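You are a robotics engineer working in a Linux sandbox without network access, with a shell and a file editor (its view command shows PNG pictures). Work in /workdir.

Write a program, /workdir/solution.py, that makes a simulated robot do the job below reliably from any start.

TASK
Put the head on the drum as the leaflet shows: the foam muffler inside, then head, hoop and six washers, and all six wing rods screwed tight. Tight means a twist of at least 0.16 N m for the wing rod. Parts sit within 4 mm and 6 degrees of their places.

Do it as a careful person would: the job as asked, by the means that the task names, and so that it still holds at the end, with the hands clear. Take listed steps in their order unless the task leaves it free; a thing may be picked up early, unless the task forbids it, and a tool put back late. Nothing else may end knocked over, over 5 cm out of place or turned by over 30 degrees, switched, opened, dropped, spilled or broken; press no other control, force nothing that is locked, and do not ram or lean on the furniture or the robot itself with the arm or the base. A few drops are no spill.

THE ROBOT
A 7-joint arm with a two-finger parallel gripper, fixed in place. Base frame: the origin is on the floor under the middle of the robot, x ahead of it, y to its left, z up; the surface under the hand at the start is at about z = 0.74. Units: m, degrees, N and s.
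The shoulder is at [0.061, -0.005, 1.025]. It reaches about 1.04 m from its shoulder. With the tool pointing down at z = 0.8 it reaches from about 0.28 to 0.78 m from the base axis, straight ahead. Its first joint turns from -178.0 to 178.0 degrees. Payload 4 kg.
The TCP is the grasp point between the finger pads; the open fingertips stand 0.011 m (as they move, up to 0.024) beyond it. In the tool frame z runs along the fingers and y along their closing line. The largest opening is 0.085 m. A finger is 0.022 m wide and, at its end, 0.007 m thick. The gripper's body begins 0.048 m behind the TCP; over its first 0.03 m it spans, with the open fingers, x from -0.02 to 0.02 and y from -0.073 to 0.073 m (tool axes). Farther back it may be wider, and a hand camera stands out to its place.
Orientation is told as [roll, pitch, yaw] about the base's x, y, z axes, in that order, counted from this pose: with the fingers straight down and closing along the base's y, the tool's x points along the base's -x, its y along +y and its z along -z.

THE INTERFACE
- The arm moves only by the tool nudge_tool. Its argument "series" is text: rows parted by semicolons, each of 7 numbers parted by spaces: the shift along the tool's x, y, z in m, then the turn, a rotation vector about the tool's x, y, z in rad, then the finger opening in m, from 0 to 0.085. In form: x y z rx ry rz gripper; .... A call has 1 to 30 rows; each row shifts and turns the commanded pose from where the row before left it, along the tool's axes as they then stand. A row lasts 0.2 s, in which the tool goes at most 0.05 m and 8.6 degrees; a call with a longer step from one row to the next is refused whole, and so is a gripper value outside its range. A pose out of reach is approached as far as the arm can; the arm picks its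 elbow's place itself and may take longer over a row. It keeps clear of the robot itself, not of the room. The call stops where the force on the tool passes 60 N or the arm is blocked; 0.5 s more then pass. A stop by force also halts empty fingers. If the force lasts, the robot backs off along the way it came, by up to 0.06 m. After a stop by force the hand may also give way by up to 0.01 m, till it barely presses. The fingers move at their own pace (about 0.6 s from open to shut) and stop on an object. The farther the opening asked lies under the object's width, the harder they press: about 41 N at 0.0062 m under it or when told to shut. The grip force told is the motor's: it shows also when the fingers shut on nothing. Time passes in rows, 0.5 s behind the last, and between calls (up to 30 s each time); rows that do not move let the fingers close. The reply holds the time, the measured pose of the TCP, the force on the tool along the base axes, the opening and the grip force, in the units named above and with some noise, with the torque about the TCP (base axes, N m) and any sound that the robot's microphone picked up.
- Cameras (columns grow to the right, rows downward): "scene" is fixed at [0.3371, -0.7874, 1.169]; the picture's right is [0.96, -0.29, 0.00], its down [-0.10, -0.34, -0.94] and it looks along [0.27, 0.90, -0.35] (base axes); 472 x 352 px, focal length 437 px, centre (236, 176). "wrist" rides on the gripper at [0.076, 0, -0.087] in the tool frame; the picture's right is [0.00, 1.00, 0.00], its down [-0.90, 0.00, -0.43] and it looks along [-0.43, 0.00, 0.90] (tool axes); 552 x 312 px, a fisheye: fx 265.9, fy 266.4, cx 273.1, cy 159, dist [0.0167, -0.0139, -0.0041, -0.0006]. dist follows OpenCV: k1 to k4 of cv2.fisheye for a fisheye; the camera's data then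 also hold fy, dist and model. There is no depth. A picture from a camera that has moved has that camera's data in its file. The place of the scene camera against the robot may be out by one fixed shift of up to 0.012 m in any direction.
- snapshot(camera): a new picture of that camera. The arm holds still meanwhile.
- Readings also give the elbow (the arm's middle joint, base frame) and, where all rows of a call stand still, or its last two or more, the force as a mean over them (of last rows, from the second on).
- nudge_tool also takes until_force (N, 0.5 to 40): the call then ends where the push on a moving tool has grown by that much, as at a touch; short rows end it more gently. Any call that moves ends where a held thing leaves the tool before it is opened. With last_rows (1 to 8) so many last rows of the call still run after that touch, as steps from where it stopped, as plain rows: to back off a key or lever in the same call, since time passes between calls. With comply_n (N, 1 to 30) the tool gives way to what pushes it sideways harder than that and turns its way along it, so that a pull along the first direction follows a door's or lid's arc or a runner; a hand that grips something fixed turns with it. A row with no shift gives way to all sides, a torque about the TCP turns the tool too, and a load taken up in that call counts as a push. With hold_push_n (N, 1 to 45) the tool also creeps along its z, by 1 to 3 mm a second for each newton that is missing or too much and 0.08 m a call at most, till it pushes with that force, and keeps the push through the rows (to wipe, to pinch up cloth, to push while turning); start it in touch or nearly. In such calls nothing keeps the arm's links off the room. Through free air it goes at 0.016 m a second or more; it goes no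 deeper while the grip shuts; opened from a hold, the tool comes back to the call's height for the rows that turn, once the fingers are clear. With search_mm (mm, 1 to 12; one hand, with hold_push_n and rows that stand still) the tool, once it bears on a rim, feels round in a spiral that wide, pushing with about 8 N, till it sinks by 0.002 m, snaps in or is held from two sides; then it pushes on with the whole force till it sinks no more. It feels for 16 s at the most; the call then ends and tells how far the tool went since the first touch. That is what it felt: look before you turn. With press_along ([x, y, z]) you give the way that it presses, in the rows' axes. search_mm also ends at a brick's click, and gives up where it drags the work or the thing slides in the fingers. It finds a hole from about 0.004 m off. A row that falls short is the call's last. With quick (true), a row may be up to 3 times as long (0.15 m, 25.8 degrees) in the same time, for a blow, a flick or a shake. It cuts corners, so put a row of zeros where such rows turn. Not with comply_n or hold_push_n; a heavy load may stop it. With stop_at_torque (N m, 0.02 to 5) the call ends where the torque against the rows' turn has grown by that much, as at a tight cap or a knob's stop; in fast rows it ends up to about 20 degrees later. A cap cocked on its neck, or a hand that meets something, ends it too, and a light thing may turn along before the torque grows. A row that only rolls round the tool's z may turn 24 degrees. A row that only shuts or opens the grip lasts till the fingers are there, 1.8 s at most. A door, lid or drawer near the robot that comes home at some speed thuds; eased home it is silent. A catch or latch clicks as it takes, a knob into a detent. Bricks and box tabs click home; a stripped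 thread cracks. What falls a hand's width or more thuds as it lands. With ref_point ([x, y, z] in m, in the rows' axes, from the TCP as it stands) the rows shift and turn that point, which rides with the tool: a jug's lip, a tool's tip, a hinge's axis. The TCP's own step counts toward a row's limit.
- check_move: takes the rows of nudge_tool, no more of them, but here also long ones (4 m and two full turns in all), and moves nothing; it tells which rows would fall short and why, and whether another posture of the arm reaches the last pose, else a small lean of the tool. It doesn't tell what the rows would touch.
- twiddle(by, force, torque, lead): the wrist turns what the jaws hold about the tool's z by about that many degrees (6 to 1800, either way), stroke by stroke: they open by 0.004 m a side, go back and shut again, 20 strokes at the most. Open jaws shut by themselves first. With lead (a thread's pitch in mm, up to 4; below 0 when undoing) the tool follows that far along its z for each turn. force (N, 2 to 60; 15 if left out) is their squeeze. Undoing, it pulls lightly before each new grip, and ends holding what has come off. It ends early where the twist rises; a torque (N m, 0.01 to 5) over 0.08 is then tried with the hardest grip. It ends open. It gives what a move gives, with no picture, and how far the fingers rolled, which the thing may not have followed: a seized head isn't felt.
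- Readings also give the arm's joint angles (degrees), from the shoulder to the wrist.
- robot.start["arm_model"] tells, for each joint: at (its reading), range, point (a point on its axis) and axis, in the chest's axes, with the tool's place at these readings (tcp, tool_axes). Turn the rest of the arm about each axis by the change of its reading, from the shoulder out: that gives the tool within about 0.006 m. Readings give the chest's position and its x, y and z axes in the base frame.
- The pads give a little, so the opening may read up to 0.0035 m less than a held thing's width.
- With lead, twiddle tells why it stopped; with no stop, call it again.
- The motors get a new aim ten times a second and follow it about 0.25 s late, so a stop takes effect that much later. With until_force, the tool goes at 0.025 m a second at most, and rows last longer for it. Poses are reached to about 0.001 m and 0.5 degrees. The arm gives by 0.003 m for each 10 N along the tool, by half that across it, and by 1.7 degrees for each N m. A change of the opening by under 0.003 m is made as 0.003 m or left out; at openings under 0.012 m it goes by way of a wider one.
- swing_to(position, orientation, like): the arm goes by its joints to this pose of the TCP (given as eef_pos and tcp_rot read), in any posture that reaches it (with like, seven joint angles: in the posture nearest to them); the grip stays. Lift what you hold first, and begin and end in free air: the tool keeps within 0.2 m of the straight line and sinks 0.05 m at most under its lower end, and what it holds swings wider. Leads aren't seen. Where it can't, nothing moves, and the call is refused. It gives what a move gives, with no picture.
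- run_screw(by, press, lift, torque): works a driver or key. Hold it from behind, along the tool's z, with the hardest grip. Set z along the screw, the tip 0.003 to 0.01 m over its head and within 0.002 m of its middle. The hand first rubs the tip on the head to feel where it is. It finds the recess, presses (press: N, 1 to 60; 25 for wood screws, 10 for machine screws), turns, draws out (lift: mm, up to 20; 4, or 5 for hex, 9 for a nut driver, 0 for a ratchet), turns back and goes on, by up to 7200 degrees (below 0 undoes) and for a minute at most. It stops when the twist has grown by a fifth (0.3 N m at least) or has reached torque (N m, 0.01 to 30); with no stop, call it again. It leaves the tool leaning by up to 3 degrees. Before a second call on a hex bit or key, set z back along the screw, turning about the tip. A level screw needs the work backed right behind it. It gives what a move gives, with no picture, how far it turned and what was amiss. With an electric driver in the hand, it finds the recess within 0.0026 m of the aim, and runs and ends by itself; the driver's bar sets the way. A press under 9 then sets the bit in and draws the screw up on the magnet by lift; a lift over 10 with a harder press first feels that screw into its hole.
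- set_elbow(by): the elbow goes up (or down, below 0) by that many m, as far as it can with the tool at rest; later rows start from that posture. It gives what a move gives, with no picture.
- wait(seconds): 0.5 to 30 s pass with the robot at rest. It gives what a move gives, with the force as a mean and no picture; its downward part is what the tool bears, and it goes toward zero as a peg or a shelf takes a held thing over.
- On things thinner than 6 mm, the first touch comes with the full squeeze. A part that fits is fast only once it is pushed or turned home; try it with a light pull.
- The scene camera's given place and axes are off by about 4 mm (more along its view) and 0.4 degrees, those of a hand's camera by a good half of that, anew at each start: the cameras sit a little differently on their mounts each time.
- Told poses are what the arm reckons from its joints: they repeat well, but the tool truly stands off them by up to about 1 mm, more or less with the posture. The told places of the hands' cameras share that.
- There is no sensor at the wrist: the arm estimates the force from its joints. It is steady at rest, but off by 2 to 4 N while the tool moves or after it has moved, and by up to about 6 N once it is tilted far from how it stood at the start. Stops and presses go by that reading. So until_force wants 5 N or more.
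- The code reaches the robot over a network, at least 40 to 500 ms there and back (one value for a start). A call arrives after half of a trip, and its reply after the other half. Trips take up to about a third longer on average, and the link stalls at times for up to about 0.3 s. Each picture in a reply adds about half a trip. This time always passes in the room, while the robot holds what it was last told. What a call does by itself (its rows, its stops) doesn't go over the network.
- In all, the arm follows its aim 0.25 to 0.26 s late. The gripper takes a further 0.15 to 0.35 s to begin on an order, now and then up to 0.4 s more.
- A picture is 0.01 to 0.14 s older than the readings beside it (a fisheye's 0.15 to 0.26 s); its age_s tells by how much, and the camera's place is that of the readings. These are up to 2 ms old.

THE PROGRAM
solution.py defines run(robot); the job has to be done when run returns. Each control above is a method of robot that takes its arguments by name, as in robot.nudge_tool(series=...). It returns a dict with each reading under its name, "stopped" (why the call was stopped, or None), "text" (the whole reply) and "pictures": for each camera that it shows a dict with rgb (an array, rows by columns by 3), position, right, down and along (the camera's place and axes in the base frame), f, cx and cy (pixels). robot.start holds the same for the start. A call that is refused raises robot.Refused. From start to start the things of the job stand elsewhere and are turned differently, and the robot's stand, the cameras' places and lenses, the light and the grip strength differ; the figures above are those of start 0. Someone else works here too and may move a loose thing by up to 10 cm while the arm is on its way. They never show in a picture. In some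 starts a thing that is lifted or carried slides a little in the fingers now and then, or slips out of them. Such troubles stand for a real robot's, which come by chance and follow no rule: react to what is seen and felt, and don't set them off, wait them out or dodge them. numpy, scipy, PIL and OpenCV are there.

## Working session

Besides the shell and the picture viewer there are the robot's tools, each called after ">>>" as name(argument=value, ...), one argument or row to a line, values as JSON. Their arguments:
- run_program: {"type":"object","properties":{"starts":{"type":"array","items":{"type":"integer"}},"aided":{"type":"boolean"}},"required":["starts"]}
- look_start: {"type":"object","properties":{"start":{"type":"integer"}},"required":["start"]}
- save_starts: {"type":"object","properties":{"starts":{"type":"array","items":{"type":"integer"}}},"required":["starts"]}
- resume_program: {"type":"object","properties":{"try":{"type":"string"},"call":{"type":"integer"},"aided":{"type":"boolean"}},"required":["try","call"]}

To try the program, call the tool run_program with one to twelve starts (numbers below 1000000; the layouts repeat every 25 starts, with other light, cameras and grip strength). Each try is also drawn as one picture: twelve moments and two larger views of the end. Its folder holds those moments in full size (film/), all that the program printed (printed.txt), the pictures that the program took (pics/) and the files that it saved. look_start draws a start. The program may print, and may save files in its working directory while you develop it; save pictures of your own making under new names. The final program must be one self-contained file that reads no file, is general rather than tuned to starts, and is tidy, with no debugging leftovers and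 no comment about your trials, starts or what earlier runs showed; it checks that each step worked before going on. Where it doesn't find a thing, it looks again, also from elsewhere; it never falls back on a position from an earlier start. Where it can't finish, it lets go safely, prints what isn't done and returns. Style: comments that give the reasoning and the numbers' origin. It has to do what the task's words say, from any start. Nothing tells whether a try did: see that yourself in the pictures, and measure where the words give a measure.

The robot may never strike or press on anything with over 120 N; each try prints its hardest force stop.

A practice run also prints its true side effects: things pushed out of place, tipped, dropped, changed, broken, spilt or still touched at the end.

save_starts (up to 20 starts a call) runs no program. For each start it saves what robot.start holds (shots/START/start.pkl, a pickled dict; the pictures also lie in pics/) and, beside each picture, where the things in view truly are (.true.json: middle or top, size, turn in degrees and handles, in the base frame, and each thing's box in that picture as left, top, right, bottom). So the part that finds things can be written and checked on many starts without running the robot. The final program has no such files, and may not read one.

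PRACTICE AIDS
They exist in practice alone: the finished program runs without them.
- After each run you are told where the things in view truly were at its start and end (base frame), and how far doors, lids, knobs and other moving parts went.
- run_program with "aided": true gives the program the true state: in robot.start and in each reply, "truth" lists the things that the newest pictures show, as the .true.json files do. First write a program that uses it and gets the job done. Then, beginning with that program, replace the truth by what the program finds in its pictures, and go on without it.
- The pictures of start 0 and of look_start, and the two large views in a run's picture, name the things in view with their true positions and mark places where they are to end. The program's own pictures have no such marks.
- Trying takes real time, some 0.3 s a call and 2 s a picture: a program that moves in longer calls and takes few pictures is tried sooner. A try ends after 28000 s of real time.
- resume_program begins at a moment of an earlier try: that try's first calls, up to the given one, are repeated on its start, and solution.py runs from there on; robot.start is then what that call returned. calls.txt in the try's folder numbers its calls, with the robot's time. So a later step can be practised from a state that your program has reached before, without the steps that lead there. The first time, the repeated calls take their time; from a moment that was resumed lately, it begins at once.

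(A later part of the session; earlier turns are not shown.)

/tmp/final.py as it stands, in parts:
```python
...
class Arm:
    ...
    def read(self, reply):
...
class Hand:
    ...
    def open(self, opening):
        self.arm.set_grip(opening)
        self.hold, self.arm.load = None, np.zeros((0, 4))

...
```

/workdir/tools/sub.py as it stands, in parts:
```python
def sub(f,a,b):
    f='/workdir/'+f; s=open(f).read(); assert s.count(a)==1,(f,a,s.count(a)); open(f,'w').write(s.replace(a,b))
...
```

```bash
cd /workdir && cat src/j_bench.py src/k_hand.py
```

```text
# ---------------------------------------------------------------------------- looking about

class Bench:
    """What is known of the things on the table, and the ways to look at them."""

    def __init__(self, robot):
        self.robot, self.arm = robot, Arm(robot)
        self.mount = np.zeros(6)
        self.gain = colour_gain(robot.start["pictures"]["wrist"]["rgb"])
        self.board = self.shell = self.head = self.hoop = self.muffler = None
        self.rods, self.cloths = [], []
        self.washers, self.screwed = {}, {}     # on the drum, by the number of the lug

    def parts(self):
        """The drum's parts as solids, but for the rods."""
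        solids = []
        if self.shell is not None:
            p, R = self.shell
            solids += [post(p, Board.TOP, 0.829, 0.1015, 0.0945),
                       post(p, Board.TOP, SHELL_FLOOR + 0.003, 0.1)]
            solids += [Box(p + R @ (lug * 0.94) - UP * 0.02, R @ turn(UP, 60 * k), [0.016, 0.008, 0.02])
                       for k, lug in enumerate(six())]
        if self.head is not None:
            p, R = self.head
            solids += [Cylinder(p - 0.013 * R[:, 2], p, 0.107)]
        if self.hoop is not None:
            p, R = self.hoop
            solids += [Cylinder(p - 0.014 * R[:, 2], p + 0.016 * R[:, 2], 0.106, 0.103)]
            solids += [Cylinder(p + R @ (ear - 0.003 * UP), p + R @ ear, 0.012) for ear in six()]
        if self.muffler is not None:
            p, R = self.muffler
            solids += [Cylinder(p - 0.0305 * R[:, 2], p + 0.0305 * R[:, 2], 0.0275)]
        return solids + [post(p, EAR_TOP, EAR_TOP + 0.009, 0.008) for p in self.washers.values()]

    def chrome(self):
        """What looks like a loose rod but is none, as convex parts: the hoop, the lugs and the standing rods."""
        (p, R), (centre, axes) = self.hoop, self.shell
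        wall = [np.vstack([barrel(r, -0.015, 0.017, 36)[[k, (k + 1) % 36, k + 36, (k + 1) % 36 + 36]]
                           for r in (0.101, 0.11)]) for k in range(36)]
        return ([p + part @ R.T for part in wall + [ear + ring(0.014, n=8) for ear in six()]]
                + [centre + (lug + barrel(0.009, -0.04, 0, 8)) @ axes.T for lug in six()]
                + [part for rod in self.standing() for part in rod.parts()])

    def racked(self):
        return sorted([rod for rod in self.rods if rod.hole is not None], key=lambda rod: rod.hole)

    def standing(self):
        return self.racked() + list(self.screwed.values())

    def fixed(self):
        """All that the hand must not touch."""
        rods = [solid for rod in self.standing() for solid in rod.solids]
        return self.board.solids + self.board.surroundings + self.parts() + rods

    def loose(self):
        """What takes no harm from a light touch."""
        return self.cloths + [solid for rod in self.rods if rod.hole is None for solid in rod.solids]

    def solids(self):
        return self.fixed() + self.loose() if self.board else []

    @contextmanager
    def without(self, rod):
        """Leaves a rod out of the solids for a while, to plan what is to be done with it."""
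        self.rods.remove(rod)
        try:
            yield
        finally:
            self.rods.append(rod)

    def lugs(self):
        return self.shell[0] + six() @ self.shell[1].T

    def ears(self):
        return self.hoop[0] + six() @ self.hoop[1].T

    def free_places(self, room):
        """Places on the table before the board with that much room about them, each with a cost."""
        places = self.board.grid((-0.27, -0.3), (-0.22, 0.4), 0.04, [TABLE])
        gap = np.min([solid.distance(places + UP * 0.02) for solid in self.solids()], 0)
        return [(300 * max(0.1 - g, 0), p) for g, p in zip(gap, places) if g > room and 0.4 < np.hypot(*p[:2]) < 0.62]

    def go(self, p, R):
        self.arm.travel(p, R, self.solids())

    def picture(self, screened=False):
        """A picture from where the hand is. `screened` takes the shell and the head to hide what is behind."""
        arm = self.arm
        arm.rest()          # the picture is up to 0.26 s older than the readings
        screens = list(self.board.solids) if self.board else []
        if screened:
            screens += [post(self.shell[0], Board.TOP, 0.829, 0.1015),
                        Cylinder(self.head[0] - 0.013 * self.head[1][:, 2], self.head[0], 0.107)]
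        reply = self.robot.snapshot(camera="wrist")
        KEEP(self, reply)
        return View(reply["pictures"]["wrist"], self.mount, self.gain, (arm.p, arm.R, arm.opening), screens)

    def vantage(self, eye, target, yaws):
        """A pose of the tool that has its camera at the eye and the target clear of the fingers in the
        picture, or None. The camera is best on the far side of the tool, for the last joint's sake."""
        arm, solids, hand = self.arm, self.solids(), hand_shape(0.085)
        options = [tool(bearing(eye) + 180 + yaw, -lean) for yaw in yaws for lean in (12, 2, 24, -10, 36, -22, 48)]
        if len(yaws) > 1 and abs(arm.q[6]) < 70 and arm.aim_R[2, 2] < -0.85:
            options.insert(0, arm.aim_R)
        found = []
        for R in options:
            x, y, z = R.T @ unit(target - eye)
            p = eye - R @ CAMERA
            if 5 < np.degrees(np.arctan2(-x, z)) < 29 and abs(y) < 0.45 and clearance(p, R, hand, solids) > 0.016:
                found += [(arm.kin.awkward(q), len(found), p, R) for q in arm.postures(p, R)[:1]]
                if found and (found[-1][0] < 20 or len(found) == 4):
                    break
        return min(found)[2:] if found else None

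    def looks(self, target, offsets, most=9, screened=False, yaws=(0, 25, -25, 50, -50, 80, -80, 115, -115)):
        """Pictures of the target from these offsets in the board's axes, or from higher up or nearer to the
        robot if need be; but no two from nearly the same place."""
        views = []
        for offset in offsets:
            eye = target + self.board.axes @ offset
            eyes = [eye + UP * up - unit(at(eye, 0)) * back for up, back in
                    ((0, 0), (0.02, 0), (0, 0.03), (0.04, 0), (0.02, 0.06), (0.07, 0.03), (0.04, 0.12), (0.1, 0.2))]
            poses = (self.vantage(eye, target, yaws) for eye in eyes
                     if all(angle(eye - target, view.origin - target) > 14 for view in views))
            pose = next(filter(None, poses), None)
            if pose is not None:
                self.arm.grip = 0.085
                self.go(*pose)
                views.append(self.picture(screened))
            if len(views) == most:
                break
        if not views:
            raise Mishap("there is no place to look from")
        return views

    def look_down(self, target, yaws=None):
        """A picture of a small thing with the tool upright and the camera all but straight over it. Thus an
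        error in its height hardly shifts it, and the camera's own error is the same wherever it is used."""
        options = []
        for yaw in yaws or bearing(target) + np.arange(90, 271, 30):
            R = tool(yaw)
            p = target + UP * 0.175 + R @ ([0.015, 0, 0] - CAMERA)
            postures = self.arm.postures(p, R)
            if postures and clearance(p, R, hand_shape(round(self.arm.grip, 3)), self.solids()) > 0.008:
                options.append((self.arm.strain(postures[0]) + 0.2 * abs(postures[0][6]), yaw, p, R))
        if not options:
            return self.looks(target, [(0, 0, 0.18)])[0]
        self.go(*min(options, key=lambda option: option[0])[2:])
        return self.picture()

    def look_at_lug(self, k, height, other_way=False):
        """A picture from over lug k, always with the tool turned the same way, unless the other is asked for."""
        lug = at(self.lugs()[k], height)
        outward = bearing(lug - self.shell[0])
        yaws = sorted((outward, outward + 180), key=lambda yaw: abs(wrap(yaw - bearing(lug) - 180)))
        return self.look_down(lug, [yaws[other_way]])

    @staticmethod
    def sight(view, shape, pose, k):
        """Where lug or ear k of a part at about this pose shows, and the share of its outline that does."""
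        axes = pose[1] @ turn(UP, 60 * k)
        p, _, share = fit([view], shape, pose[0], axes, [0.003, 0.003, 0, 0, 0, 0], (6, 4, 2, 2))
        return p + 0.121 * axes[:, 0], share

    def measure_lugs(self):
        """Betters the shell's pose by close looks at two opposite lugs, while the hoop doesn't yet hide them."""
        (near, clear), (far, sharp) = [self.sight(self.look_at_lug(k, LUG_TOP), LUG, self.shell, k) for k in (3, 0)]
        LUGLOG(self, near, far, clear, sharp)
        if min(clear, sharp) > 0.5 and abs(np.linalg.norm(far - near) - 0.242) < 0.003:
            self.shell = (near + far) / 2, turn(UP, bearing(far - near))

    def find_the_board(self):
        """The board from the first picture or, failing that, from pictures all round."""
        views = [self.picture()]
        board, share = find_board(views)
        for azimuth in (0, 45, -45, 85, -85):
            if share > 0.28:
                break
            self.go(0.5 * heading(azimuth) + UP * 1.08, tool(azimuth + 180, -15))
            views.append(self.picture())
            board, share = find_board(views)
        if share <= 0.28:
            raise Failed("the work board is not in sight")
        self.set_board(board)

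    def set_board(self, board):
        """Until they are looked at, the big parts are taken to be where the board has room for them."""
        self.board = board
        self.shell = board.place(0.035, 0, LUG_TOP), board.axes
        self.hoop = board.place(0.025, -0.295, EAR_ON_BOARD), board.axes
        self.head = board.place(0.022, 0.295, FILM_ON_PEDESTAL), board.axes

    def calibrate(self):
        views = []
        for shift, fewest in ((0.0, 6), (0.05, 6), (-0.05, 4)):       # only the whole row leaves no doubt which is which
            row = self.board.place(Board.ROW, -0.29 + shift, Board.STRIP_TOP)
            for yaw, offset in ((-85, (0, -0.03, 0.2)), (0, (0, 0, 0.18)), (85, (0, 0.03, 0.2))):
                views += self.looks(row, [offset], yaws=[yaw])
            result = calibrate(views, self.board, fewest)
            if result is not None:
                self.mount = result[0]
                self.set_board(result[1])
                return
        raise Failed("the washers are not in sight")

    def tour(self, wide):
        """Pictures of the table before the board and of the board about the rack or, with `wide`, of all."""
        front = (-0.52, -0.38, -0.23, -0.08, 0.07, 0.21, 0.34, 0.47) if wide else (-0.22, -0.09, 0.05, 0.2, 0.33, 0.46)
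        stops = [(-0.25, b) for b in front] + [(-0.085, b) for b in reversed(front) if wide or b > -0.1]
        stops += [(0.08, b) for b in front if wide]
        views = []
        for a, b in stops:
            with suppress(Mishap):      # the far corners may be out of reach
                views += self.looks(self.board.place(a + 0.02, b, 0.76), [(-0.02, 0, 0.25)], screened=True)
        return views

    def rods_in(self, views, corner, far_corner, least):
        """The loose rods that the pictures show in this part of the board's frame, the top of the drum included."""
        evidence, headed = [rod_evidence(view) for view in views], bool(self.head[0][2] > LUG_TOP)
        for view, image in zip(views, evidence):
            erase(view, image, [at(self.shell[0], 0) + barrel(0.103, TABLE, FILM_TOP)])     # its gloss and its shadow
            if headed:
                image += film_evidence(view, self.head[0])
            erase(view, image, self.chrome())
        floors = self.board.solids + [post(self.head[0], Board.TOP, FILM_TOP, 0.08)] * headed
        others = self.parts() + self.cloths + [solid for rod in self.racked() for solid in rod.solids]
        return find_rods(views, evidence, self.board, corner, far_corner, floors, others, least)

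    def check_hole(self, k, yaws=None):
        """Looks down on hole k of the rack, and notes and gives the rod in it, if any."""
        place = self.board.rack_holes[k] + UP * Rod.COLLAR
        rod = racked_rod(self.look_down(place, yaws), self.board, k)
        self.rods = [other for other in self.rods if other.hole != k] + [rod] * (rod is not None)
        SHOW(self, 'hole %d' % k, [rod] * (rod is not None))
        return rod

    def expect_rod(self, p):
        """Notes a place where a rod is to be looked for."""
        self.rods.append(Rod(p, frame([1, 0, 0], UP)))

    def first_look(self):
        self.find_the_board()
        self.calibrate()
        self.muffler = find_muffler(self.survey(), self.board, (-0.36, -0.4), (0.0, 0.4))

    def survey(self, wide=False):
        """Looks for the cloths and the rods; gives the pictures."""
        views = self.tour(wide)
        self.cloths = find_cloths(views, self.board)
        self.board = aligned(views, self.board)
        filled = [k for k, hole in enumerate(self.board.rack_holes) if all(seen_hole(v, hole) is None for v in views)]
        self.rods = [rod for rod in map(self.check_hole, filled) if rod is not None]
        corners = ((-0.38, -0.62), (0.165, 0.6)) if wide else ((-0.35, -0.25), (0.03, 0.55))
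        self.rods += self.rods_in(views, *corners, 250)
        SHOW(self, 'survey')
        return views

    def study(self, p, least):
        """Looks closely at the rods about a place, from the side that the rack doesn't hide, and gives the
        one nearest to it, if any has that score."""
        a, b, _ = self.board.local(p)
        side = 1 if a > Board.ROW else -1
        offsets = [(u * side, v, 0.155) for u, v in ((0.012, -0.055), (0.055, 0), (0.012, 0.055), (0, 0), (-0.05, 0))]
        views = self.looks(p, offsets, 3, screened=True)
        found = self.rods_in(views, (a - 0.075, b - 0.075), (a + 0.075, b + 0.075), least)
        self.rods = found + [rod for rod in self.rods if rod.hole is not None or np.linalg.norm(rod.p - p) > 0.035
                             and all(np.linalg.norm(rod.p - new.p) > 0.018 for new in found)]
        SHOW(self, 'study', found)
        return min([rod for rod in found if np.linalg.norm(rod.p - p) < 0.05],
                   key=lambda rod: np.linalg.norm(rod.p - p), default=None)

    def over(self, p):
        return self.looks(p, [(-0.02, -0.06, 0.25), (-0.02, 0.06, 0.25), (-0.1, 0, 0.25)], 2)

    def locate(self, shape, guess):
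        """Looks for the shell, the head or the hoop about the guess, then all over the board. Its pose is
        told so that the lugs keep their numbers, and the ears get those of their lugs."""
        places = [guess] + [self.board.place(a, b, guess[2])
                            for a in (0.02, -0.17) for b in (0.3, 0.15, 0, -0.15, -0.3)]
        for place in sorted(places, key=lambda place: np.linalg.norm(place - guess)):
            views = self.over(place)
            pose = find_round(views, shape, place)
            if pose is not None and np.linalg.norm((pose[0] - place)[:2]) > 0.03:
                views = self.over(pose[0])
                pose = find_round(views, shape, pose[0])
            if pose is not None:
                ROUND(self, shape, pose, views)
                sixths = round(wrap(bearing(self.shell[1][:, 0]) - bearing(pose[1][:, 0])) / 60)
                return pose[0], pose[1] @ turn(UP, 60 * sixths)
        raise Failed("a part of the drum is not in sight")

    def locate_shell(self):
        self.shell = self.locate(SHELL, self.shell[0])

    def locate_drum(self):
        """Looks for the hoop on the drum anew. All that is in it has moved with it, and so has the shell if
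        the move is more than the hoop's play."""
        old, was = self.hoop
        p, R = self.hoop = self.locate(DRUM, old)
        spin = turn(UP, bearing(R[:, 0]) - bearing(was[:, 0]))

        def moved(point):
            return at(p, old[2]) + spin @ (point - old)

        self.washers = {k: moved(washer) for k, washer in self.washers.items()}
        self.screwed = {k: Rod(moved(rod.p), spin @ rod.R) for k, rod in self.screwed.items()}
        play = (0.008, 0.004, 0)[min(len(self.screwed), 2)]
        if np.linalg.norm((self.ears() - self.lugs())[:, :2], axis=1).max() > play:
            self.shell = at(p, LUG_TOP), spin @ self.shell[1]
            self.head = at(p, FILM_TOP), np.eye(3)

    def locate_washer(self, guess, known):
        """Looks closely for a washer about the guess, or else all over the table first; but for none of
        those at the known places."""
        for _ in range(4):
            if guess is None:
                views, corners = self.tour(wide=True), ((-0.38, -0.62), (0.165, 0.6))
            else:
                offsets = [(0, -0.08, 0.15), (-0.08, 0, 0.15), (0, 0.08, 0.15), (0.08, 0, 0.15)]
                views = self.looks(guess, offsets, 3, screened=True)
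                corners = self.board.local(guess)[:2] + [[-0.12], [0.12]]
            points = self.board.grid(*corners, 0.005, np.arange(TABLE + 0.004, 0.86, 0.004))
            washers = find_washers(views, points, self.board.solids + self.parts(),
                                   np.vstack([self.board.washer_seats, self.ears()]))
            washer = min([washer for washer in washers if all(np.linalg.norm(washer.p - p) > 0.008 for p in known)],
                         key=lambda washer: 0 if guess is None else np.linalg.norm(washer.p - guess), default=None)
            if washer is not None and guess is not None and np.linalg.norm(washer.p - guess) < 0.03:
                STRAY(self, washer)
                return washer
            guess = washer and washer.p
        raise Failed("a washer is missing")

    def locate_muffler(self, guess):
        """Looks closely for the muffler about the guess, or else all over the table first."""
        for _ in range(4):
            if guess is None:
                pose = find_muffler(self.tour(wide=True), self.board, (-0.38, -0.6), (0.2, 0.6))
            else:
                a, b, _ = self.board.local(guess)
                views = self.looks(guess, [(0, -0.07, 0.2), (-0.07, 0, 0.2), (0, 0.07, 0.2)])
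                pose = find_muffler(views, self.board, (a - 0.15, b - 0.2), (a + 0.15, b + 0.2))
                if pose is not None and np.linalg.norm(pose[0] - guess) < 0.04:
                    self.muffler = pose
                    MUFF(self, pose)
                    return
            guess = pose and pose[0]
        raise Failed("the muffler is not in sight")


# ---------------------------------------------------------------------------- taking and putting down

class Hand:
    """Takes things, lets go of them, and gets clear after a mishap."""

    def __init__(self, bench):
        self.bench, self.arm = bench, bench.arm
        self.hold = self.lost_at = None

    def grip(self, hold):
        """Comes in along the hold's way and shuts the fingers; a mishap if they don't find the thing."""
        arm, bench = self.arm, self.bench
        arm.grip = hold.opening
        bench.go(hold.p + hold.way * 0.05, hold.R)
        arm.move(hold.p + hold.way * 0.012, step=0.015, until_force=12)
        if not arm.stopped:
            arm.refine()
            # Heights are known to a millimetre or two, so a hold that reaches to the floor feels for it.
            floor = clearance(hold.p, hold.R, hand_shape(hold.width)[TIP_CORNERS], bench.board.solids)
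            feel = floor < 0.002 and hold.way[2] > 0.5
            last = [(hold.p + UP * rise, hold.R) for rise in ((0.003, -floor - 0.004) if feel else (0,))]
            arm.follow(last, step=0.002 if feel else 0.004, until_force=6 if feel else 9)
            ST(arm, 'down floor %.4f off %s' % (floor, (arm.p - hold.p).round(4)))
            if feel and arm.stopped:
                arm.shift(UP * (floor + tip_reach(hold.width) - tip_reach(hold.opening)))
        if np.linalg.norm(arm.p - hold.p) < 0.007:
            arm.set_grip(hold.squeeze)
            ST(arm, 'shut')
            if self.has(hold):
                self.hold, arm.load = hold, hold.load()
                return
        self.let_go(hold.opening, hold.way)
        raise Mishap("the fingers missed a thing")

    def has(self, hold):
        arm = self.arm
        if hold.squeeze > 0.02:     # foam yields to the opening asked, and shows only by its force
            return arm.reply["grasp_force"] > 1.5
        return arm.opening > 0.0015 and abs(arm.opening - hold.width) < hold.slack

    def take(self, hold, lift=0.07):
        """Grips a thing and lifts it."""
        arm = self.arm
        self.grip(hold)
        out = hold.p + (hold.way if hold.way[2] > 0.5 else UP) * 0.05
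        arm.follow([(out, hold.R), (out + UP * (lift - 0.05), hold.R)], step=0.012)
        ST(arm, 'lifted')
        arm.report_trouble()
        self.check()

    def check(self):
        if not self.has(self.hold):
            raise Mishap("a thing slipped from the fingers")

    def open(self, opening):
        self.arm.set_grip(opening)
        self.hold, self.arm.load = None, np.zeros((0, 4))

    def let_go(self, opening, way=UP):
        self.open(opening)
        self.arm.shift(way * 0.05, step=0.012)

    def lay_down(self, pose, opening=None):
        """Brings the held thing down to a pose, or as far as it goes, and lets go."""
        p, R = self.hold.tool_pose(*pose)
        self.bench.go(p + UP * 0.03, R)
        self.check()
        self.arm.move(p, step=0.005, until_force=6)
        self.let_go(opening or self.hold.opening)

    def feel_in(self, p, R, offsets, over, within):
        """Lowers the held thing toward a hole, from so far over the tool's place p and at each of the offsets
        in turn, till it gets within so much of that place. True if it does."""
        arm = self.arm
        for offset in offsets:
            if arm.aim_p[2] < p[2] + over - 0.001:
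                arm.move(at(arm.aim_p, p[2] + over))
            arm.move(p + offset + UP * over, R, step=0.004)
            arm.report_trouble()
            arm.refine()
            arm.move(p + offset, step=0.0015, until_force=6)
            ST(arm, 'probe %s short %.4f' % ((offset * 1000).round(1), arm.p[2] - p[2]))
            self.check()
            if arm.p[2] < p[2] + within:
                return True
        return False

    def get_clear(self):
        """Puts back what is still in the fingers, and lifts the hand."""
        arm, hold = self.arm, self.hold
        arm.rest()
        arm.rebase()
        if hold is not None and self.has(hold):
            arm.shift(UP * 0.04, step=0.012)
            try:
                self.bench.go(hold.p + UP * 0.06, hold.R)
                arm.move(hold.p - UP * 0.002, step=0.005, until_force=6)
            except Failed:
                arm.move(at(arm.p, TABLE), step=0.005, until_force=6)
            self.let_go(hold.opening, hold.way)
        self.open(max(arm.opening + 0.006, 0.03))
        arm.move(arm.raised(arm.p, arm.R, arm.q, 0.93)[0], step=0.02)

    def whereabouts(self, guess):
        """Where to look for the thing of the last try: at the guess, unless it was lost on the way."""
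        return guess if self.lost_at is None else at(self.lost_at, 0.785)

    @contextmanager
    def mending(self):
        """Runs one try at a step, and gets clear if it ends in a mishap. If a thing was lost, it notes where."""
        self.lost_at = None
        try:
            yield
        except Mishap as mishap:
            LOG('MISHAP', mishap, 't', self.arm.reply['clock'])
            print(f"At {self.arm.reply['clock']:.0f} s, {mishap}. Getting clear to try again.")
            if self.hold is not None and not self.has(self.hold):
                self.lost_at = self.hold.thing_pose(self.arm.p, self.arm.R)[0]
                DROPPED(self.bench)
            self.get_clear()

    def persist(self, step):
        """Runs a step, and begins it anew after a mishap that it doesn't mend by itself."""
        for _ in range(3):
            with self.mending():
                return step()
        raise Failed("the arm is hindered again and again")
```

```bash
cd /workdir && cat src/l_rack.py src/m_parts.py
```

```text
# ---------------------------------------------------------------------------- standing the rods in the rack

class Racking:
    """The rods lie about, but can be screwed in only when held from above. So each is taken with the tool
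    leaning toward its tip, turned upright and stood in the rack. One that lies badly for that is first
    laid down elsewhere."""
    DEPTH = 0.016       # how far into its hole a rod is put before it is let slide home

    def __init__(self, hand):
        self.hand, self.bench, self.arm = hand, hand.bench, hand.arm

    def hole_poses(self, holes):
        """Poses of a rod put into these holes, each with a cost: far holes are a last resort, and rods
        that still lie by a hole would be harder to get at."""
        bench, poses = self.bench, []
        for k in holes:
            hole = bench.board.rack_holes[k]
            cost = 30 * (not self.arm.reaches(hole + UP * 0.09, tool(bearing(hole) + 180)))
            cost += sum(12 for rod in bench.rods if rod.hole is None and np.linalg.norm((rod.p - hole)[:2]) < 0.06)
            poses += [(cost, hole + UP * (Rod.TIP - self.DEPTH), frame(-UP, heading(yaw)))
                      for yaw in range(0, 360, 15)]
        return poses

    def table_poses(self, rod):
        """Poses of the rod laid on free table with its tip pointing away from the robot."""
        poses, flat = [], at(rod.axis, 0) + 1e-6
        level = turn_onto(rod.axis, 0.8 * unit(flat) + 0.2 * rod.axis) @ rod.R
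        for cost, p in self.bench.free_places(0.06):
            for yaw in (-60, -35, 35, 60):
                R = turn(UP, bearing(p) + yaw - bearing(level[:, 2])) @ level
                low = clearance(p, R, Rod.BALLS, [])
                poses.append((cost + 30 * np.linalg.norm(p - rod.p), p + UP * (0.003 - low), R))
        return poses

    def plan(self, rod, force):
        """A hold on the rod, the hole to put it in (None for the table) and its pose there; or None. Only
        with `force` may the fingers push other rods aside."""
        bench, arm = self.bench, self.arm
        holes = [k for k in range(6) if all(other.hole != k for other in bench.rods)]
        with bench.without(rod):
            fixed, loose = bench.fixed(), bench.loose()
            ways = (((ENDS, FLATS), True, self.hole_poses(holes), 0.003),
                    ((ENDS, FLATS, SHANK, LENGTH), False, self.table_poses(rod), -0.001))
        for faces, upright, poses, least_gap in ways:
            for hold in islice(small_holds(rod, faces, fixed, loose, arm, upright), 8):
                k = None if hold.crowded and not force else best_placing(hold, poses, fixed + loose, arm, least_gap)
                if k is not None:
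                    return hold, holes[k // 24] if upright else None, poses[k][1:]
        return None

    def stand(self, k, pose):
        """Brings the held rod over hole k, looks at its tip and the hole, and puts it in. The camera can't
        tell how far off the tip is, so that way is felt out. False if the hole isn't found."""
        arm, bench, hold = self.arm, self.bench, self.hand.hold
        p, R = hold.tool_pose(*pose)
        bench.go(p + UP * (self.DEPTH + 0.008), R)
        view = bench.picture()
        rod = Rod(*hold.thing_pose(arm.p, arm.R))
        place, axes, share = fit([view], Rod.STEM_SHAPE, rod.p, rod.R, [0.0007] * 3 + [3] * 3, (8, 5, 3, 2, 2))
        tip = Rod(place, axes).tip if share > 0.4 else rod.tip
        hole = bench.board.rack_holes[k]
        seen, _, clear = fit([view], HOLE, hole, np.eye(3), [0.001] * 3 + [0] * 3, (5, 3, 2))
        miss = at((seen if clear > 0.6 else hole) - tip, 0)
        LOG('   hover share %.2f tip moved %s hole %.2f moved %s miss %s' % (share, (tip - rod.tip).round(4), clear, (seen - hole).round(4), miss.round(4)))
        TRUE_ROD(bench, hold)
        ahead = unit(at(hole - view.origin, 0))
        offsets = [(x * ahead + y * np.cross(UP, ahead)) / 1000 for x, y in
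                   ((0, 0), (-2.6, 0), (2.6, 0), *product((-1.3, 1.3), (-2.2, 2.2)), (-5.2, 0), (5.2, 0))]
        return self.hand.feel_in(at(arm.p + miss, p[2]), R, offsets, self.DEPTH + 0.004, self.DEPTH / 2)

    def put_down(self, rod, k, pose):
        """Stands the held rod in hole k. If there is none, or it isn't found, the rod is laid on the table."""
        hand, bench, hold = self.hand, self.bench, self.hand.hold
        if k is not None and self.stand(k, pose):
            hand.let_go(hold.opening)
            if bench.check_hole(k) is None:
                bench.expect_rod(bench.board.rack_holes[k])
            return
        if k is not None:
            self.arm.shift(UP * 0.045)
            poses = self.table_poses(rod)
            k = best_placing(hold, poses, bench.solids(), self.arm, -0.001)
            if k is None:
                raise Mishap("there is no room to lay a rod down")
            pose = poses[k][1:]
        hand.lay_down(pose)
        bench.rods.append(Rod(*pose))

    def take(self, rod, hold, lift=0.07):
        with self.bench.without(rod):
            self.hand.take(hold, lift)
        self.bench.rods.remove(rod)

    def drag(self, rod):
        """Lays the shut fingertips on the wing of a rod that no hold suits, and draws it toward more room."""
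        bench, arm, hand = self.bench, self.arm, hand_shape(0.0)
        with bench.without(rod):
            fixed, loose = bench.fixed(), bench.loose()
        wing = rod.p + Rod.WING[:, :3] @ rod.R.T
        top = wing[wing[:, 2] > wing[:, 2].max() - 0.003].mean(0) + UP * 0.0015
        around = rod.p + 0.015 * rod.axis + np.vstack([ring(r, z) for r in (0.02, 0.035, 0.05) for z in (0, 0.02)])
        options = []
        for way in map(heading, range(0, 360, 15)):
            path = np.outer([0, 0.01, 0.02, 0.035], way)
            scrape = clearance(rod.p + path + UP * 0.002, rod.R, Rod.BALLS, fixed)
            if scrape.min() < min(scrape[0], 0) - 0.001:
                continue
            crowding = np.mean(gaps((around + path[-1])[:, None], -0.002, fixed + loose) < 0)
            cost = 300 * crowding + 300 * abs(np.hypot(*(top + path[-1])[:2]) - 0.55)
            for lean, yaw, off in product((0, 15, 30), range(0, 360, 30), (0, 0.004, 0.007)):
                R = turn(np.cross(top, UP), lean) @ tool(bearing(way) + yaw)
                tips = hand[TIP_CORNERS, :3] @ R.T
                p = top + off * way - tips[tips[:, 2] < tips[:, 2].min() + 0.002].mean(0)
                options.append((cost + lean + 1500 * off + 8 * (yaw % 90 > 0), p, R, path))
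        options = sorted(options, key=lambda option: option[0])
        for solids, (_, p, R, path) in product((fixed + loose, fixed), options):
            way = p + np.vstack([path - UP * 0.002, np.outer([0.02, 0.04], UP)])
            if clearance(way, R, hand, solids).min() > 0.001 and arm.reaches(p, R) and arm.reaches(way[-1], R):
                break
        else:
            return
        LOG('PLAN drag', bench.board.local(top), 'way %.0f lean %.0f' % (wrap(bearing(path[-1]) - bench.board.yaw), angle(R[:, 2], -UP)), 'cpu %.0f' % _t.process_time())
        arm.set_grip(0)
        bench.go(p + UP * 0.04, R)
        if arm.move(p + UP * 0.008, step=0.008, until_force=9):
            arm.move(p - UP * 0.005, step=0.0015, until_force=6)
        ST(arm, 'on wing %.4f' % (arm.p[2] - p[2]))
        # After a touch the hand barely presses; 1.5 mm more is 5 N.
        arm.follow([(arm.aim_p + step - UP * 0.0015, R) for step in path], step=0.004, until_force=18)
        ST(arm, 'dragged')
        arm.shift(UP * 0.04, step=0.012)
        bench.rods.remove(rod)
        bench.expect_rod(rod.p + path[-2])

    def run(self, force, least=375):
        """Racks the loose rods that can be got at and have that score, those nearest to the rack first, while
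        it is empty."""
        bench, passed = self.bench, []
        for _ in range(20):
            waiting = [rod for rod in bench.rods if rod.hole is None
                       and all(np.linalg.norm(rod.p - p) > 0.012 for p in passed)]
            if not waiting:
                return
            rod = min(waiting, key=lambda rod: bench.board.rack.distance(rod.p))
            with self.hand.mending():
                rod = bench.study(rod.p + 0.012 * rod.axis, least)
                plan = rod and self.plan(rod, force)
                if plan:
                    PLAN(rod, *plan)
                    self.take(rod, plan[0])
                    self.put_down(rod, *plan[1:])
                elif rod:
                    LOG('no plan', bench.board.local(rod.p))
                    passed.append(rod.p)
                    if force and all(np.linalg.norm(rod.p - p) > 0.004 for p in passed[:-1]):
                        self.drag(rod)
            if self.hand.lost_at is not None:
                bench.expect_rod(at(self.hand.lost_at, Board.TOP))

    def rack_all(self):
        """Goes on till pictures have shown a rod in the rack for each lug that has none."""
        bench = self.bench
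        for attempt, least in enumerate((375, 330, 300, 275, 250)):
            if attempt:
                bench.survey()
                if len(bench.rods) + len(bench.screwed) < 6:
                    bench.survey(wide=True)
            for force in (False, True):
                self.run(force, least)
                if len(bench.standing()) >= 6:
                    return


# ---------------------------------------------------------------------------- muffler, head and hoop

class BigParts:
    """Each step looks at its part, ends if that is in place, and else moves it and looks again."""

    def __init__(self, hand, racking):
        self.hand, self.racking, self.bench, self.arm = hand, racking, hand.bench, hand.arm
        self.home = None        # where the drum stood before it was drawn nearer

    def off_centre(self, p):
        return at(p - self.bench.shell[0], 0)

    def muffler_in(self):
        bench = self.bench
        guess = bench.muffler and bench.muffler[0]
        for _ in range(10):
            with self.hand.mending():
                bench.locate_shell()
                bench.locate_muffler(guess)
                p, R = bench.muffler
                # The ring leaves it 2.5 mm all round; standing on the ring, it would lean by 6 degrees.
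                if np.linalg.norm(self.off_centre(p)) < 0.0035 and angle(R[:, 2], UP) < 4 \
                        and p[2] < SHELL_FLOOR + 0.034:
                    return
                guess = p
                guess = self.move_muffler(p, R)
            guess = self.hand.whereabouts(guess)
        raise Failed("the muffler is not in its ring")

    def move_muffler(self, p, R):
        """Stands the muffler in its ring or, if no hold allows that, puts it on the table; tells where."""
        bench, arm = self.bench, self.arm
        bench.muffler = None
        solids = bench.solids()
        if angle(R[:, 2], UP) < 5:
            R = np.eye(3)
        holds = ranked(muffler_holds(p, R), solids, arm, 0.002)
        # Each place is 2 or 3 mm too low, so that the muffler surely touches.
        upright = [frame(end * UP, heading(yaw)) for end in (1, -1) for yaw in range(0, 360, 15)]
        level = turn_onto(R[:, 2], at(R[:, 2], 0) + 1e-6) @ R
        places = bench.free_places(0.07)
        in_ring = [(0, at(bench.shell[0], SHELL_FLOOR + 0.0275), axes) for axes in upright]
        standing = [(cost, at(place, TABLE + 0.028), axes) for cost, place in places for axes in upright[::2]]
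        lying = [(cost, at(place, TABLE + 0.026), turn(UP, bearing(place) + yaw - bearing(level[:, 2])) @ level)
                 for cost, place in places for yaw in (60, 120, 240, 300)]
        for poses in (in_ring, standing, lying):
            for hold in holds[:48]:
                k = best_placing(hold, poses, solids, arm, 0.004)
                if k is not None:
                    LOG('PLAN muffler', 'ring' if poses is in_ring else 'stand' if poses is standing else 'lay', 'lean %.0f' % angle(hold.R[:, 2], -UP), hold.width)
                    self.hand.take(hold)
                    self.hand.lay_down(poses[k][1:])
                    return poses[k][1]
        raise Failed("the muffler can't be got at")

    def head_on(self):
        bench, guess = self.bench, self.bench.head[0]
        for _ in range(8):
            with self.hand.mending():
                p, R = bench.head = bench.locate(HEAD, guess)
                guess = p
                if np.linalg.norm(self.off_centre(p)) < 0.15:
                    bench.locate_shell()
                off = np.linalg.norm(self.off_centre(p))
                if off < 0.003 and p[2] < FILM_TOP + 0.003 and angle(R[:, 2], UP) < 2:
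                    return
                if off < 0.05:
                    self.shove_head(p)
                elif self.move_head(p, R):
                    guess = at(bench.shell[0], FILM_TOP)
                else:
                    self.racking.run(force=True)      # rods may lie where the hand has to go
            guess = self.hand.whereabouts(guess)
        raise Failed("the head is not on the shell")

    def move_head(self, p, R):
        """Hooks the far side of the head's ring over the shell's rim, with the finger under its near side
        between two lugs, and draws that finger out. False if the head can't be got at."""
        bench, arm, hand = self.bench, self.arm, self.hand
        head, bench.head = bench.head, None
        solids = bench.solids()
        for hold in ranked(head_holds(p, R), solids, arm, -0.001)[:10]:
            poses = []
            for gap, aside in product(range(30, 360, 60), (-13, 0, 13)):
                ahead = bench.shell[1] @ heading(gap + aside)
                swing = angle(ahead, at(hold.R[:, 2], 0))       # a wide one would make the wrist turn the head over
                if swing < 50:
                    poses.append((0.3 * swing + 0.5 * abs(aside), at(bench.shell[0], FILM_TOP + 0.013) + 0.003 * ahead,
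                                  turn(np.cross(UP, ahead), 7) @ frame(UP, np.cross(UP, ahead))))
            k = best_placing(hold, poses, solids, arm, -0.006)
            if k is not None:
                break
        else:
            bench.head = head
            return False
        LOG('PLAN head az %.0f dip %.0f to %.0f' % (bearing(hold.R[:, 2]) - bench.board.yaw, 90 - angle(hold.R[:, 2], -UP), bearing(poses[k][2][:, 0]) - bench.board.yaw))
        hand.take(hold, lift=0.2)
        p, R = hold.tool_pose(*poses[k][1:])
        arm.move(arm.aim_p, turn_onto(hold.R[:, 2], at(hold.R[:, 2], 0)) @ hold.R, twist=4)
        back = -unit(at(R[:, 2], 0))
        bench.go(p - 0.012 * back + UP * 0.18, R)
        hand.check()
        TRUE_HELD(bench, hold, 'head')
        # It comes down on an arc about the far rim, 12 mm too far ahead: if it droops, its film meets the rim
        # and is tipped back into line. The opening tells the droop: it falls from 13 mm to 10 mm at 55 degrees.
        slopes = np.linspace(np.interp(arm.opening, (0.01, 0.013), (55, 23)), 7, 6)
        chords = [heading(slope) - heading(7) for slope in slopes]
        arc = [(p + 0.214 * (c * back + s * UP) - (0.012 + 0.013 * s) * back, R) for c, s, _ in chords]
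        arm.follow([(at(arc[0][0], arm.aim_p[2]), R)] + arc, step=0.012)
        arm.refine()
        ST(arm, 'head over')
        arm.shift(0.015 * back, step=0.004)
        ST(arm, 'head down')
        arm.set_grip(0.026)
        arm.shift(-R[:, 2] * 0.03, step=0.004)
        hand.let_go(0.026, unit(UP + 0.4 * back))
        return True

    def shove_head(self, p):
        """Pushes a head that lies on the rim toward the middle, with both fingertips, till it drops on."""
        bench, arm = self.bench, self.arm
        inward = -unit(self.off_centre(p))
        arm.grip = 0.04
        for lean in (0, 15, 30):
            for side in (0, 180):
                R = turn(np.cross(p, UP), lean) @ tool(bearing(inward) + side)
                tip = at(bench.shell[0], 0.8215 + 0.011 * np.sin(np.radians(lean))) - 0.115 * inward
                end = tip - R[:, 2] * tip_reach(arm.grip)
                start = end - inward * (np.linalg.norm(self.off_centre(p)) + 0.012)
                if arm.reaches(start + UP * 0.04, R):
                    bench.go(start + UP * 0.04, R)
                    arm.move(start, step=0.005, until_force=6)
                    arm.move(end, step=0.002, until_force=5)
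                    ST(arm, 'shoved')
                    arm.follow([(arm.aim_p - 0.004 * inward + UP * rise, R) for rise in (0, 0.05)], step=0.01)
                    return
        raise Failed("the head's edge is out of reach")

    def hoop_on(self):
        bench, guess = self.bench, self.bench.hoop[0]
        for _ in range(8):
            with self.hand.mending():
                p, R = bench.hoop = bench.locate(HOOP, guess)
                guess = p
                miss = np.linalg.norm((bench.ears() - bench.lugs())[:, :2], axis=1).max()
                LOG('hoop miss %.1f' % (miss * 1000))
                # The first two rods will draw its ears the last few millimetres over the lugs.
                if miss < 0.007 and abs(p[2] - EAR_TOP) < 0.003 and angle(R[:, 2], UP) < 1.2:
                    return
                self.move_hoop(p, R)
                guess = at(bench.shell[0], EAR_TOP)
            guess = self.hand.whereabouts(guess)
        raise Failed("the hoop is not on the head")

    def move_hoop(self, p, R):
        """Hooks the hoop's far side over the head's ring, draws it back and lowers the near side. A hoop that
        is on the head too far for a deep grip is not lifted, but slid round and pressed down."""
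        bench, arm, hand = self.bench, self.arm, self.hand
        bench.hoop = None
        solids, (centre, axes) = bench.solids(), bench.shell
        on_head = np.linalg.norm(self.off_centre(p)) < 0.1
        for hold in ranked(hoop_holds(p, R, FILM_TOP if on_head else TABLE), solids, arm, -0.001):
            lifted, poses = hold.width > 0.005, []
            for k in range(1 if on_head else 6):
                level = axes @ turn(UP, 60 * k)
                ahead = unit(at(centre - hold.tool_pose(centre, level)[0], 0))
                # With its droop of a degree, the near side's skirt is just over the ring, the far side's 8 mm down it.
                poses.append((0, at(centre, EAR_TOP + 0.01), turn(np.cross(UP, ahead), 1.3) @ level) if lifted else
                             (0, at(centre, EAR_TOP + 0.002), level))
            k = best_placing(hold, poses, solids, arm, -0.001)
            if k is not None:
                break
        else:
            raise Failed("the hoop can't be got at")
        p, R = hold.tool_pose(*poses[k][1:])
        ahead = unit(at(centre - p, 0))
        LOG('PLAN hoop', hold.width, on_head)
        if lifted:
            hand.take(hold, lift=0.05 if on_head else 0.12)
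            bench.go(p + 0.003 * ahead + UP * 0.04, R)
            hand.check()
            TRUE_HELD(bench, hold, 'hoop')
            arm.move(p + 0.003 * ahead + UP * 0.02, step=0.012)
            arm.refine()
            arm.follow([(p + 0.003 * ahead, R), (p - 0.0025 * ahead, R)], step=0.003)
        else:
            hand.grip(hold)
            arm.move(p, R, step=0.002, twist=1.5)
        arm.shift(-UP * 0.018, step=0.002, until_force=5)
        ST(arm, 'hoop down')
        arm.move(at(p, arm.p[2] + 0.0005), step=0.002)
        hand.let_go(0.02)

    def draw_drum(self):
        """Draws the drum toward the shoulder by a lug, till the tool can stand upright over every lug."""
        bench, arm = self.bench, self.arm
        for _ in range(6):
            with self.hand.mending():
                bench.locate_shell()
                centre = bench.shell[0]
                self.home = centre if self.home is None else self.home
                bench.head = at(centre, FILM_TOP), np.eye(3)
                inward = unit(at(arm.kin.points[1] - centre, 0))
                far = max(bench.lugs(), key=lambda lug: -lug @ inward)
                need = next(d for d in np.arange(0, 0.3, 0.005)
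                            if arm.reaches(at(far + d * inward, 0.925), tool(bearing(far) + 180)))
                LOG('draw need', need)
                if need == 0:
                    return
                outward = unit(max(bench.lugs(), key=lambda lug: lug @ inward) - centre)
                R = tool(bearing(-outward), 10, 180)
                p = at(centre + 0.123 * outward, 0.792) - R[:, 2] * tip_reach(0.016)
                self.hand.grip(Hold(p, R, 0.016, 0.036, -R[:, 2], p, R, np.zeros((0, 4))))
                self.hand.hold = None       # it is not to be lifted, whatever happens
                # The drum takes about 8 N to slide, lags 4 mm behind the tool, and turns a little.
                arm.shift(inward * (need + 0.015), step=0.01)
                ST(arm, 'drawn')
                arm.shift(-inward * 0.003)
                self.hand.let_go(0.03, -R[:, 2])
                bench.shell = centre + inward * need, bench.shell[1]
                bench.head = at(bench.shell[0], FILM_TOP), np.eye(3)
        raise Failed("the far lugs are out of reach")

    def drum_back(self):
        bench = self.bench
        for _ in range(4):
            bench.locate_drum()
            if np.linalg.norm(self.off_centre(self.home)) < 0.015:
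                return
            self.push_drum_to(self.home)
        raise Failed("the drum is not back in its place")

    def push_drum_to(self, place):
        """Pushes the drum from inside the hoop's far wall, so that it trails straight behind the fingers."""
        bench, arm = self.bench, self.arm
        ahead = unit(self.off_centre(place))
        arm.set_grip(0)
        for lean, side in product((10, 15, 20, 25, 30), (90, -90)):
            R = tool(bearing(ahead), lean, side)
            # The shut fingertips are 14 mm thick, and go 3 mm over the film.
            tip = UP * (FILM_TOP + 0.003 + 0.007 * np.sin(np.radians(lean))) - R[:, 2] * tip_reach(0)
            start, end = at(bench.shell[0], 0) + 0.085 * ahead + tip, at(place, 0) + 0.099 * ahead + tip
            if arm.reaches(end + UP * 0.05, R) and arm.reaches(end, R):
                bench.go(start + UP * 0.04, R)
                arm.move(start, step=0.005, until_force=6)
                arm.move(end, step=0.008)
                ST(arm, 'pushed')
                arm.follow([(end - 0.012 * ahead, R), (end - 0.012 * ahead + UP * 0.07, R)], step=0.012)
                return
```

```bash
cd /workdir && sed -n 1633p /tmp/final.py; grep -n "MISHAP\|STEP\|^==" runs/041_start327/log.txt | cut -c1-140 | head -60
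```

```text
        for shift, fewest in ((0.0, 6), (0.05, 6), (-0.05, 4)):       # only the whole row leaves no doubt which is which
1:===== finding the parts t 0.0 cpu 1
14:===== the muffler t 87.8 cpu 11
23:MISHAP the fingers missed a thing t 148.0
40:===== the head t 258.4 cpu 28
54:===== standing the rods in their rack t 344.9 cpu 30
80:MISHAP the move was stopped: stopped in row 5: the held thing left the tool; the commanded pose is now the measured one t 458.1
91:MISHAP the arm fell short of a place t 509.6
120:MISHAP the move was stopped: stopped in row 6: the held thing left the tool; the commanded pose is now the measured one t 684.3
227:MISHAP the move was stopped: stopped in row 3: the held thing left the tool; the commanded pose is now the measured one t 1298.1
258:MISHAP the fingers missed a thing t 1461.5
285:===== drawing the drum within reach t 1625.6 cpu 174
295:===== measuring the lugs t 1667.1 cpu 176
297:===== the hoop t 1678.8 cpu 176
310:===== washer 1 t 1734.1 cpu 177
324:===== washer 2 t 1801.2 cpu 180
334:===== washer 3 t 1844.9 cpu 181
344:===== washer 4 t 1890.4 cpu 182
354:===== washer 5 t 1932.7 cpu 183
364:===== washer 6 t 1975.4 cpu 184
374:===== starting rod 4 t 2019.5 cpu 184
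388:===== starting rod 1 t 2152.4 cpu 193
402:===== starting rod 3 t 2280.7 cpu 201
416:===== starting rod 6 t 2410.7 cpu 207
435:===== starting rod 2 t 2575.0 cpu 214
449:===== starting rod 5 t 2698.1 cpu 219
468:===== tightening rod 4 t 2839.7 cpu 223
473:===== tightening rod 1 t 2963.5 cpu 224
480:===== tightening rod 3 t 3107.1 cpu 225
485:===== tightening rod 6 t 3242.8 cpu 225
490:===== tightening rod 2 t 3369.3 cpu 226
495:===== tightening rod 5 t 3503.0 cpu 227
500:===== pushing the drum back t 3642.9 cpu 227
529:===== FAILED t 3651.6 cpu 227
```

```bash
cd /workdir && python3 - <<'E'
exec(open('/workdir/tools/sub.py').read())
sub('src/j_bench.py',"""        views = []
        for shift, fewest in ((0.0, 6), (0.05, 6), (-0.05, 4)):       # only the whole row leaves no doubt which is which
""","""        \"\"\"Looks at the row of washers, if can be till all six have shown: that leaves no doubt which is which.\"\"\"
        views = []
        for shift, fewest in ((0.0, 6), (0.05, 6), (-0.05, 4)):
""")
E
python3 tools/final.py /tmp/final.py; tools/mk.sh full; python3 tools/lint.py solution.py; grep -n "LIMIT=" solution.py; cp -r src /tmp/src_042
```

```text
/tmp/final.py 2666 lines; over 120: []
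unused in seek {'score'}
unused globals ['LAYOUT', 'run']
unused attrs [('Arm', 'direct'), ('Arm', 'pose'), ('Face', 'covered')]
2729:NS=[0]; TRUTH=[]; LIMIT=[6500]
```

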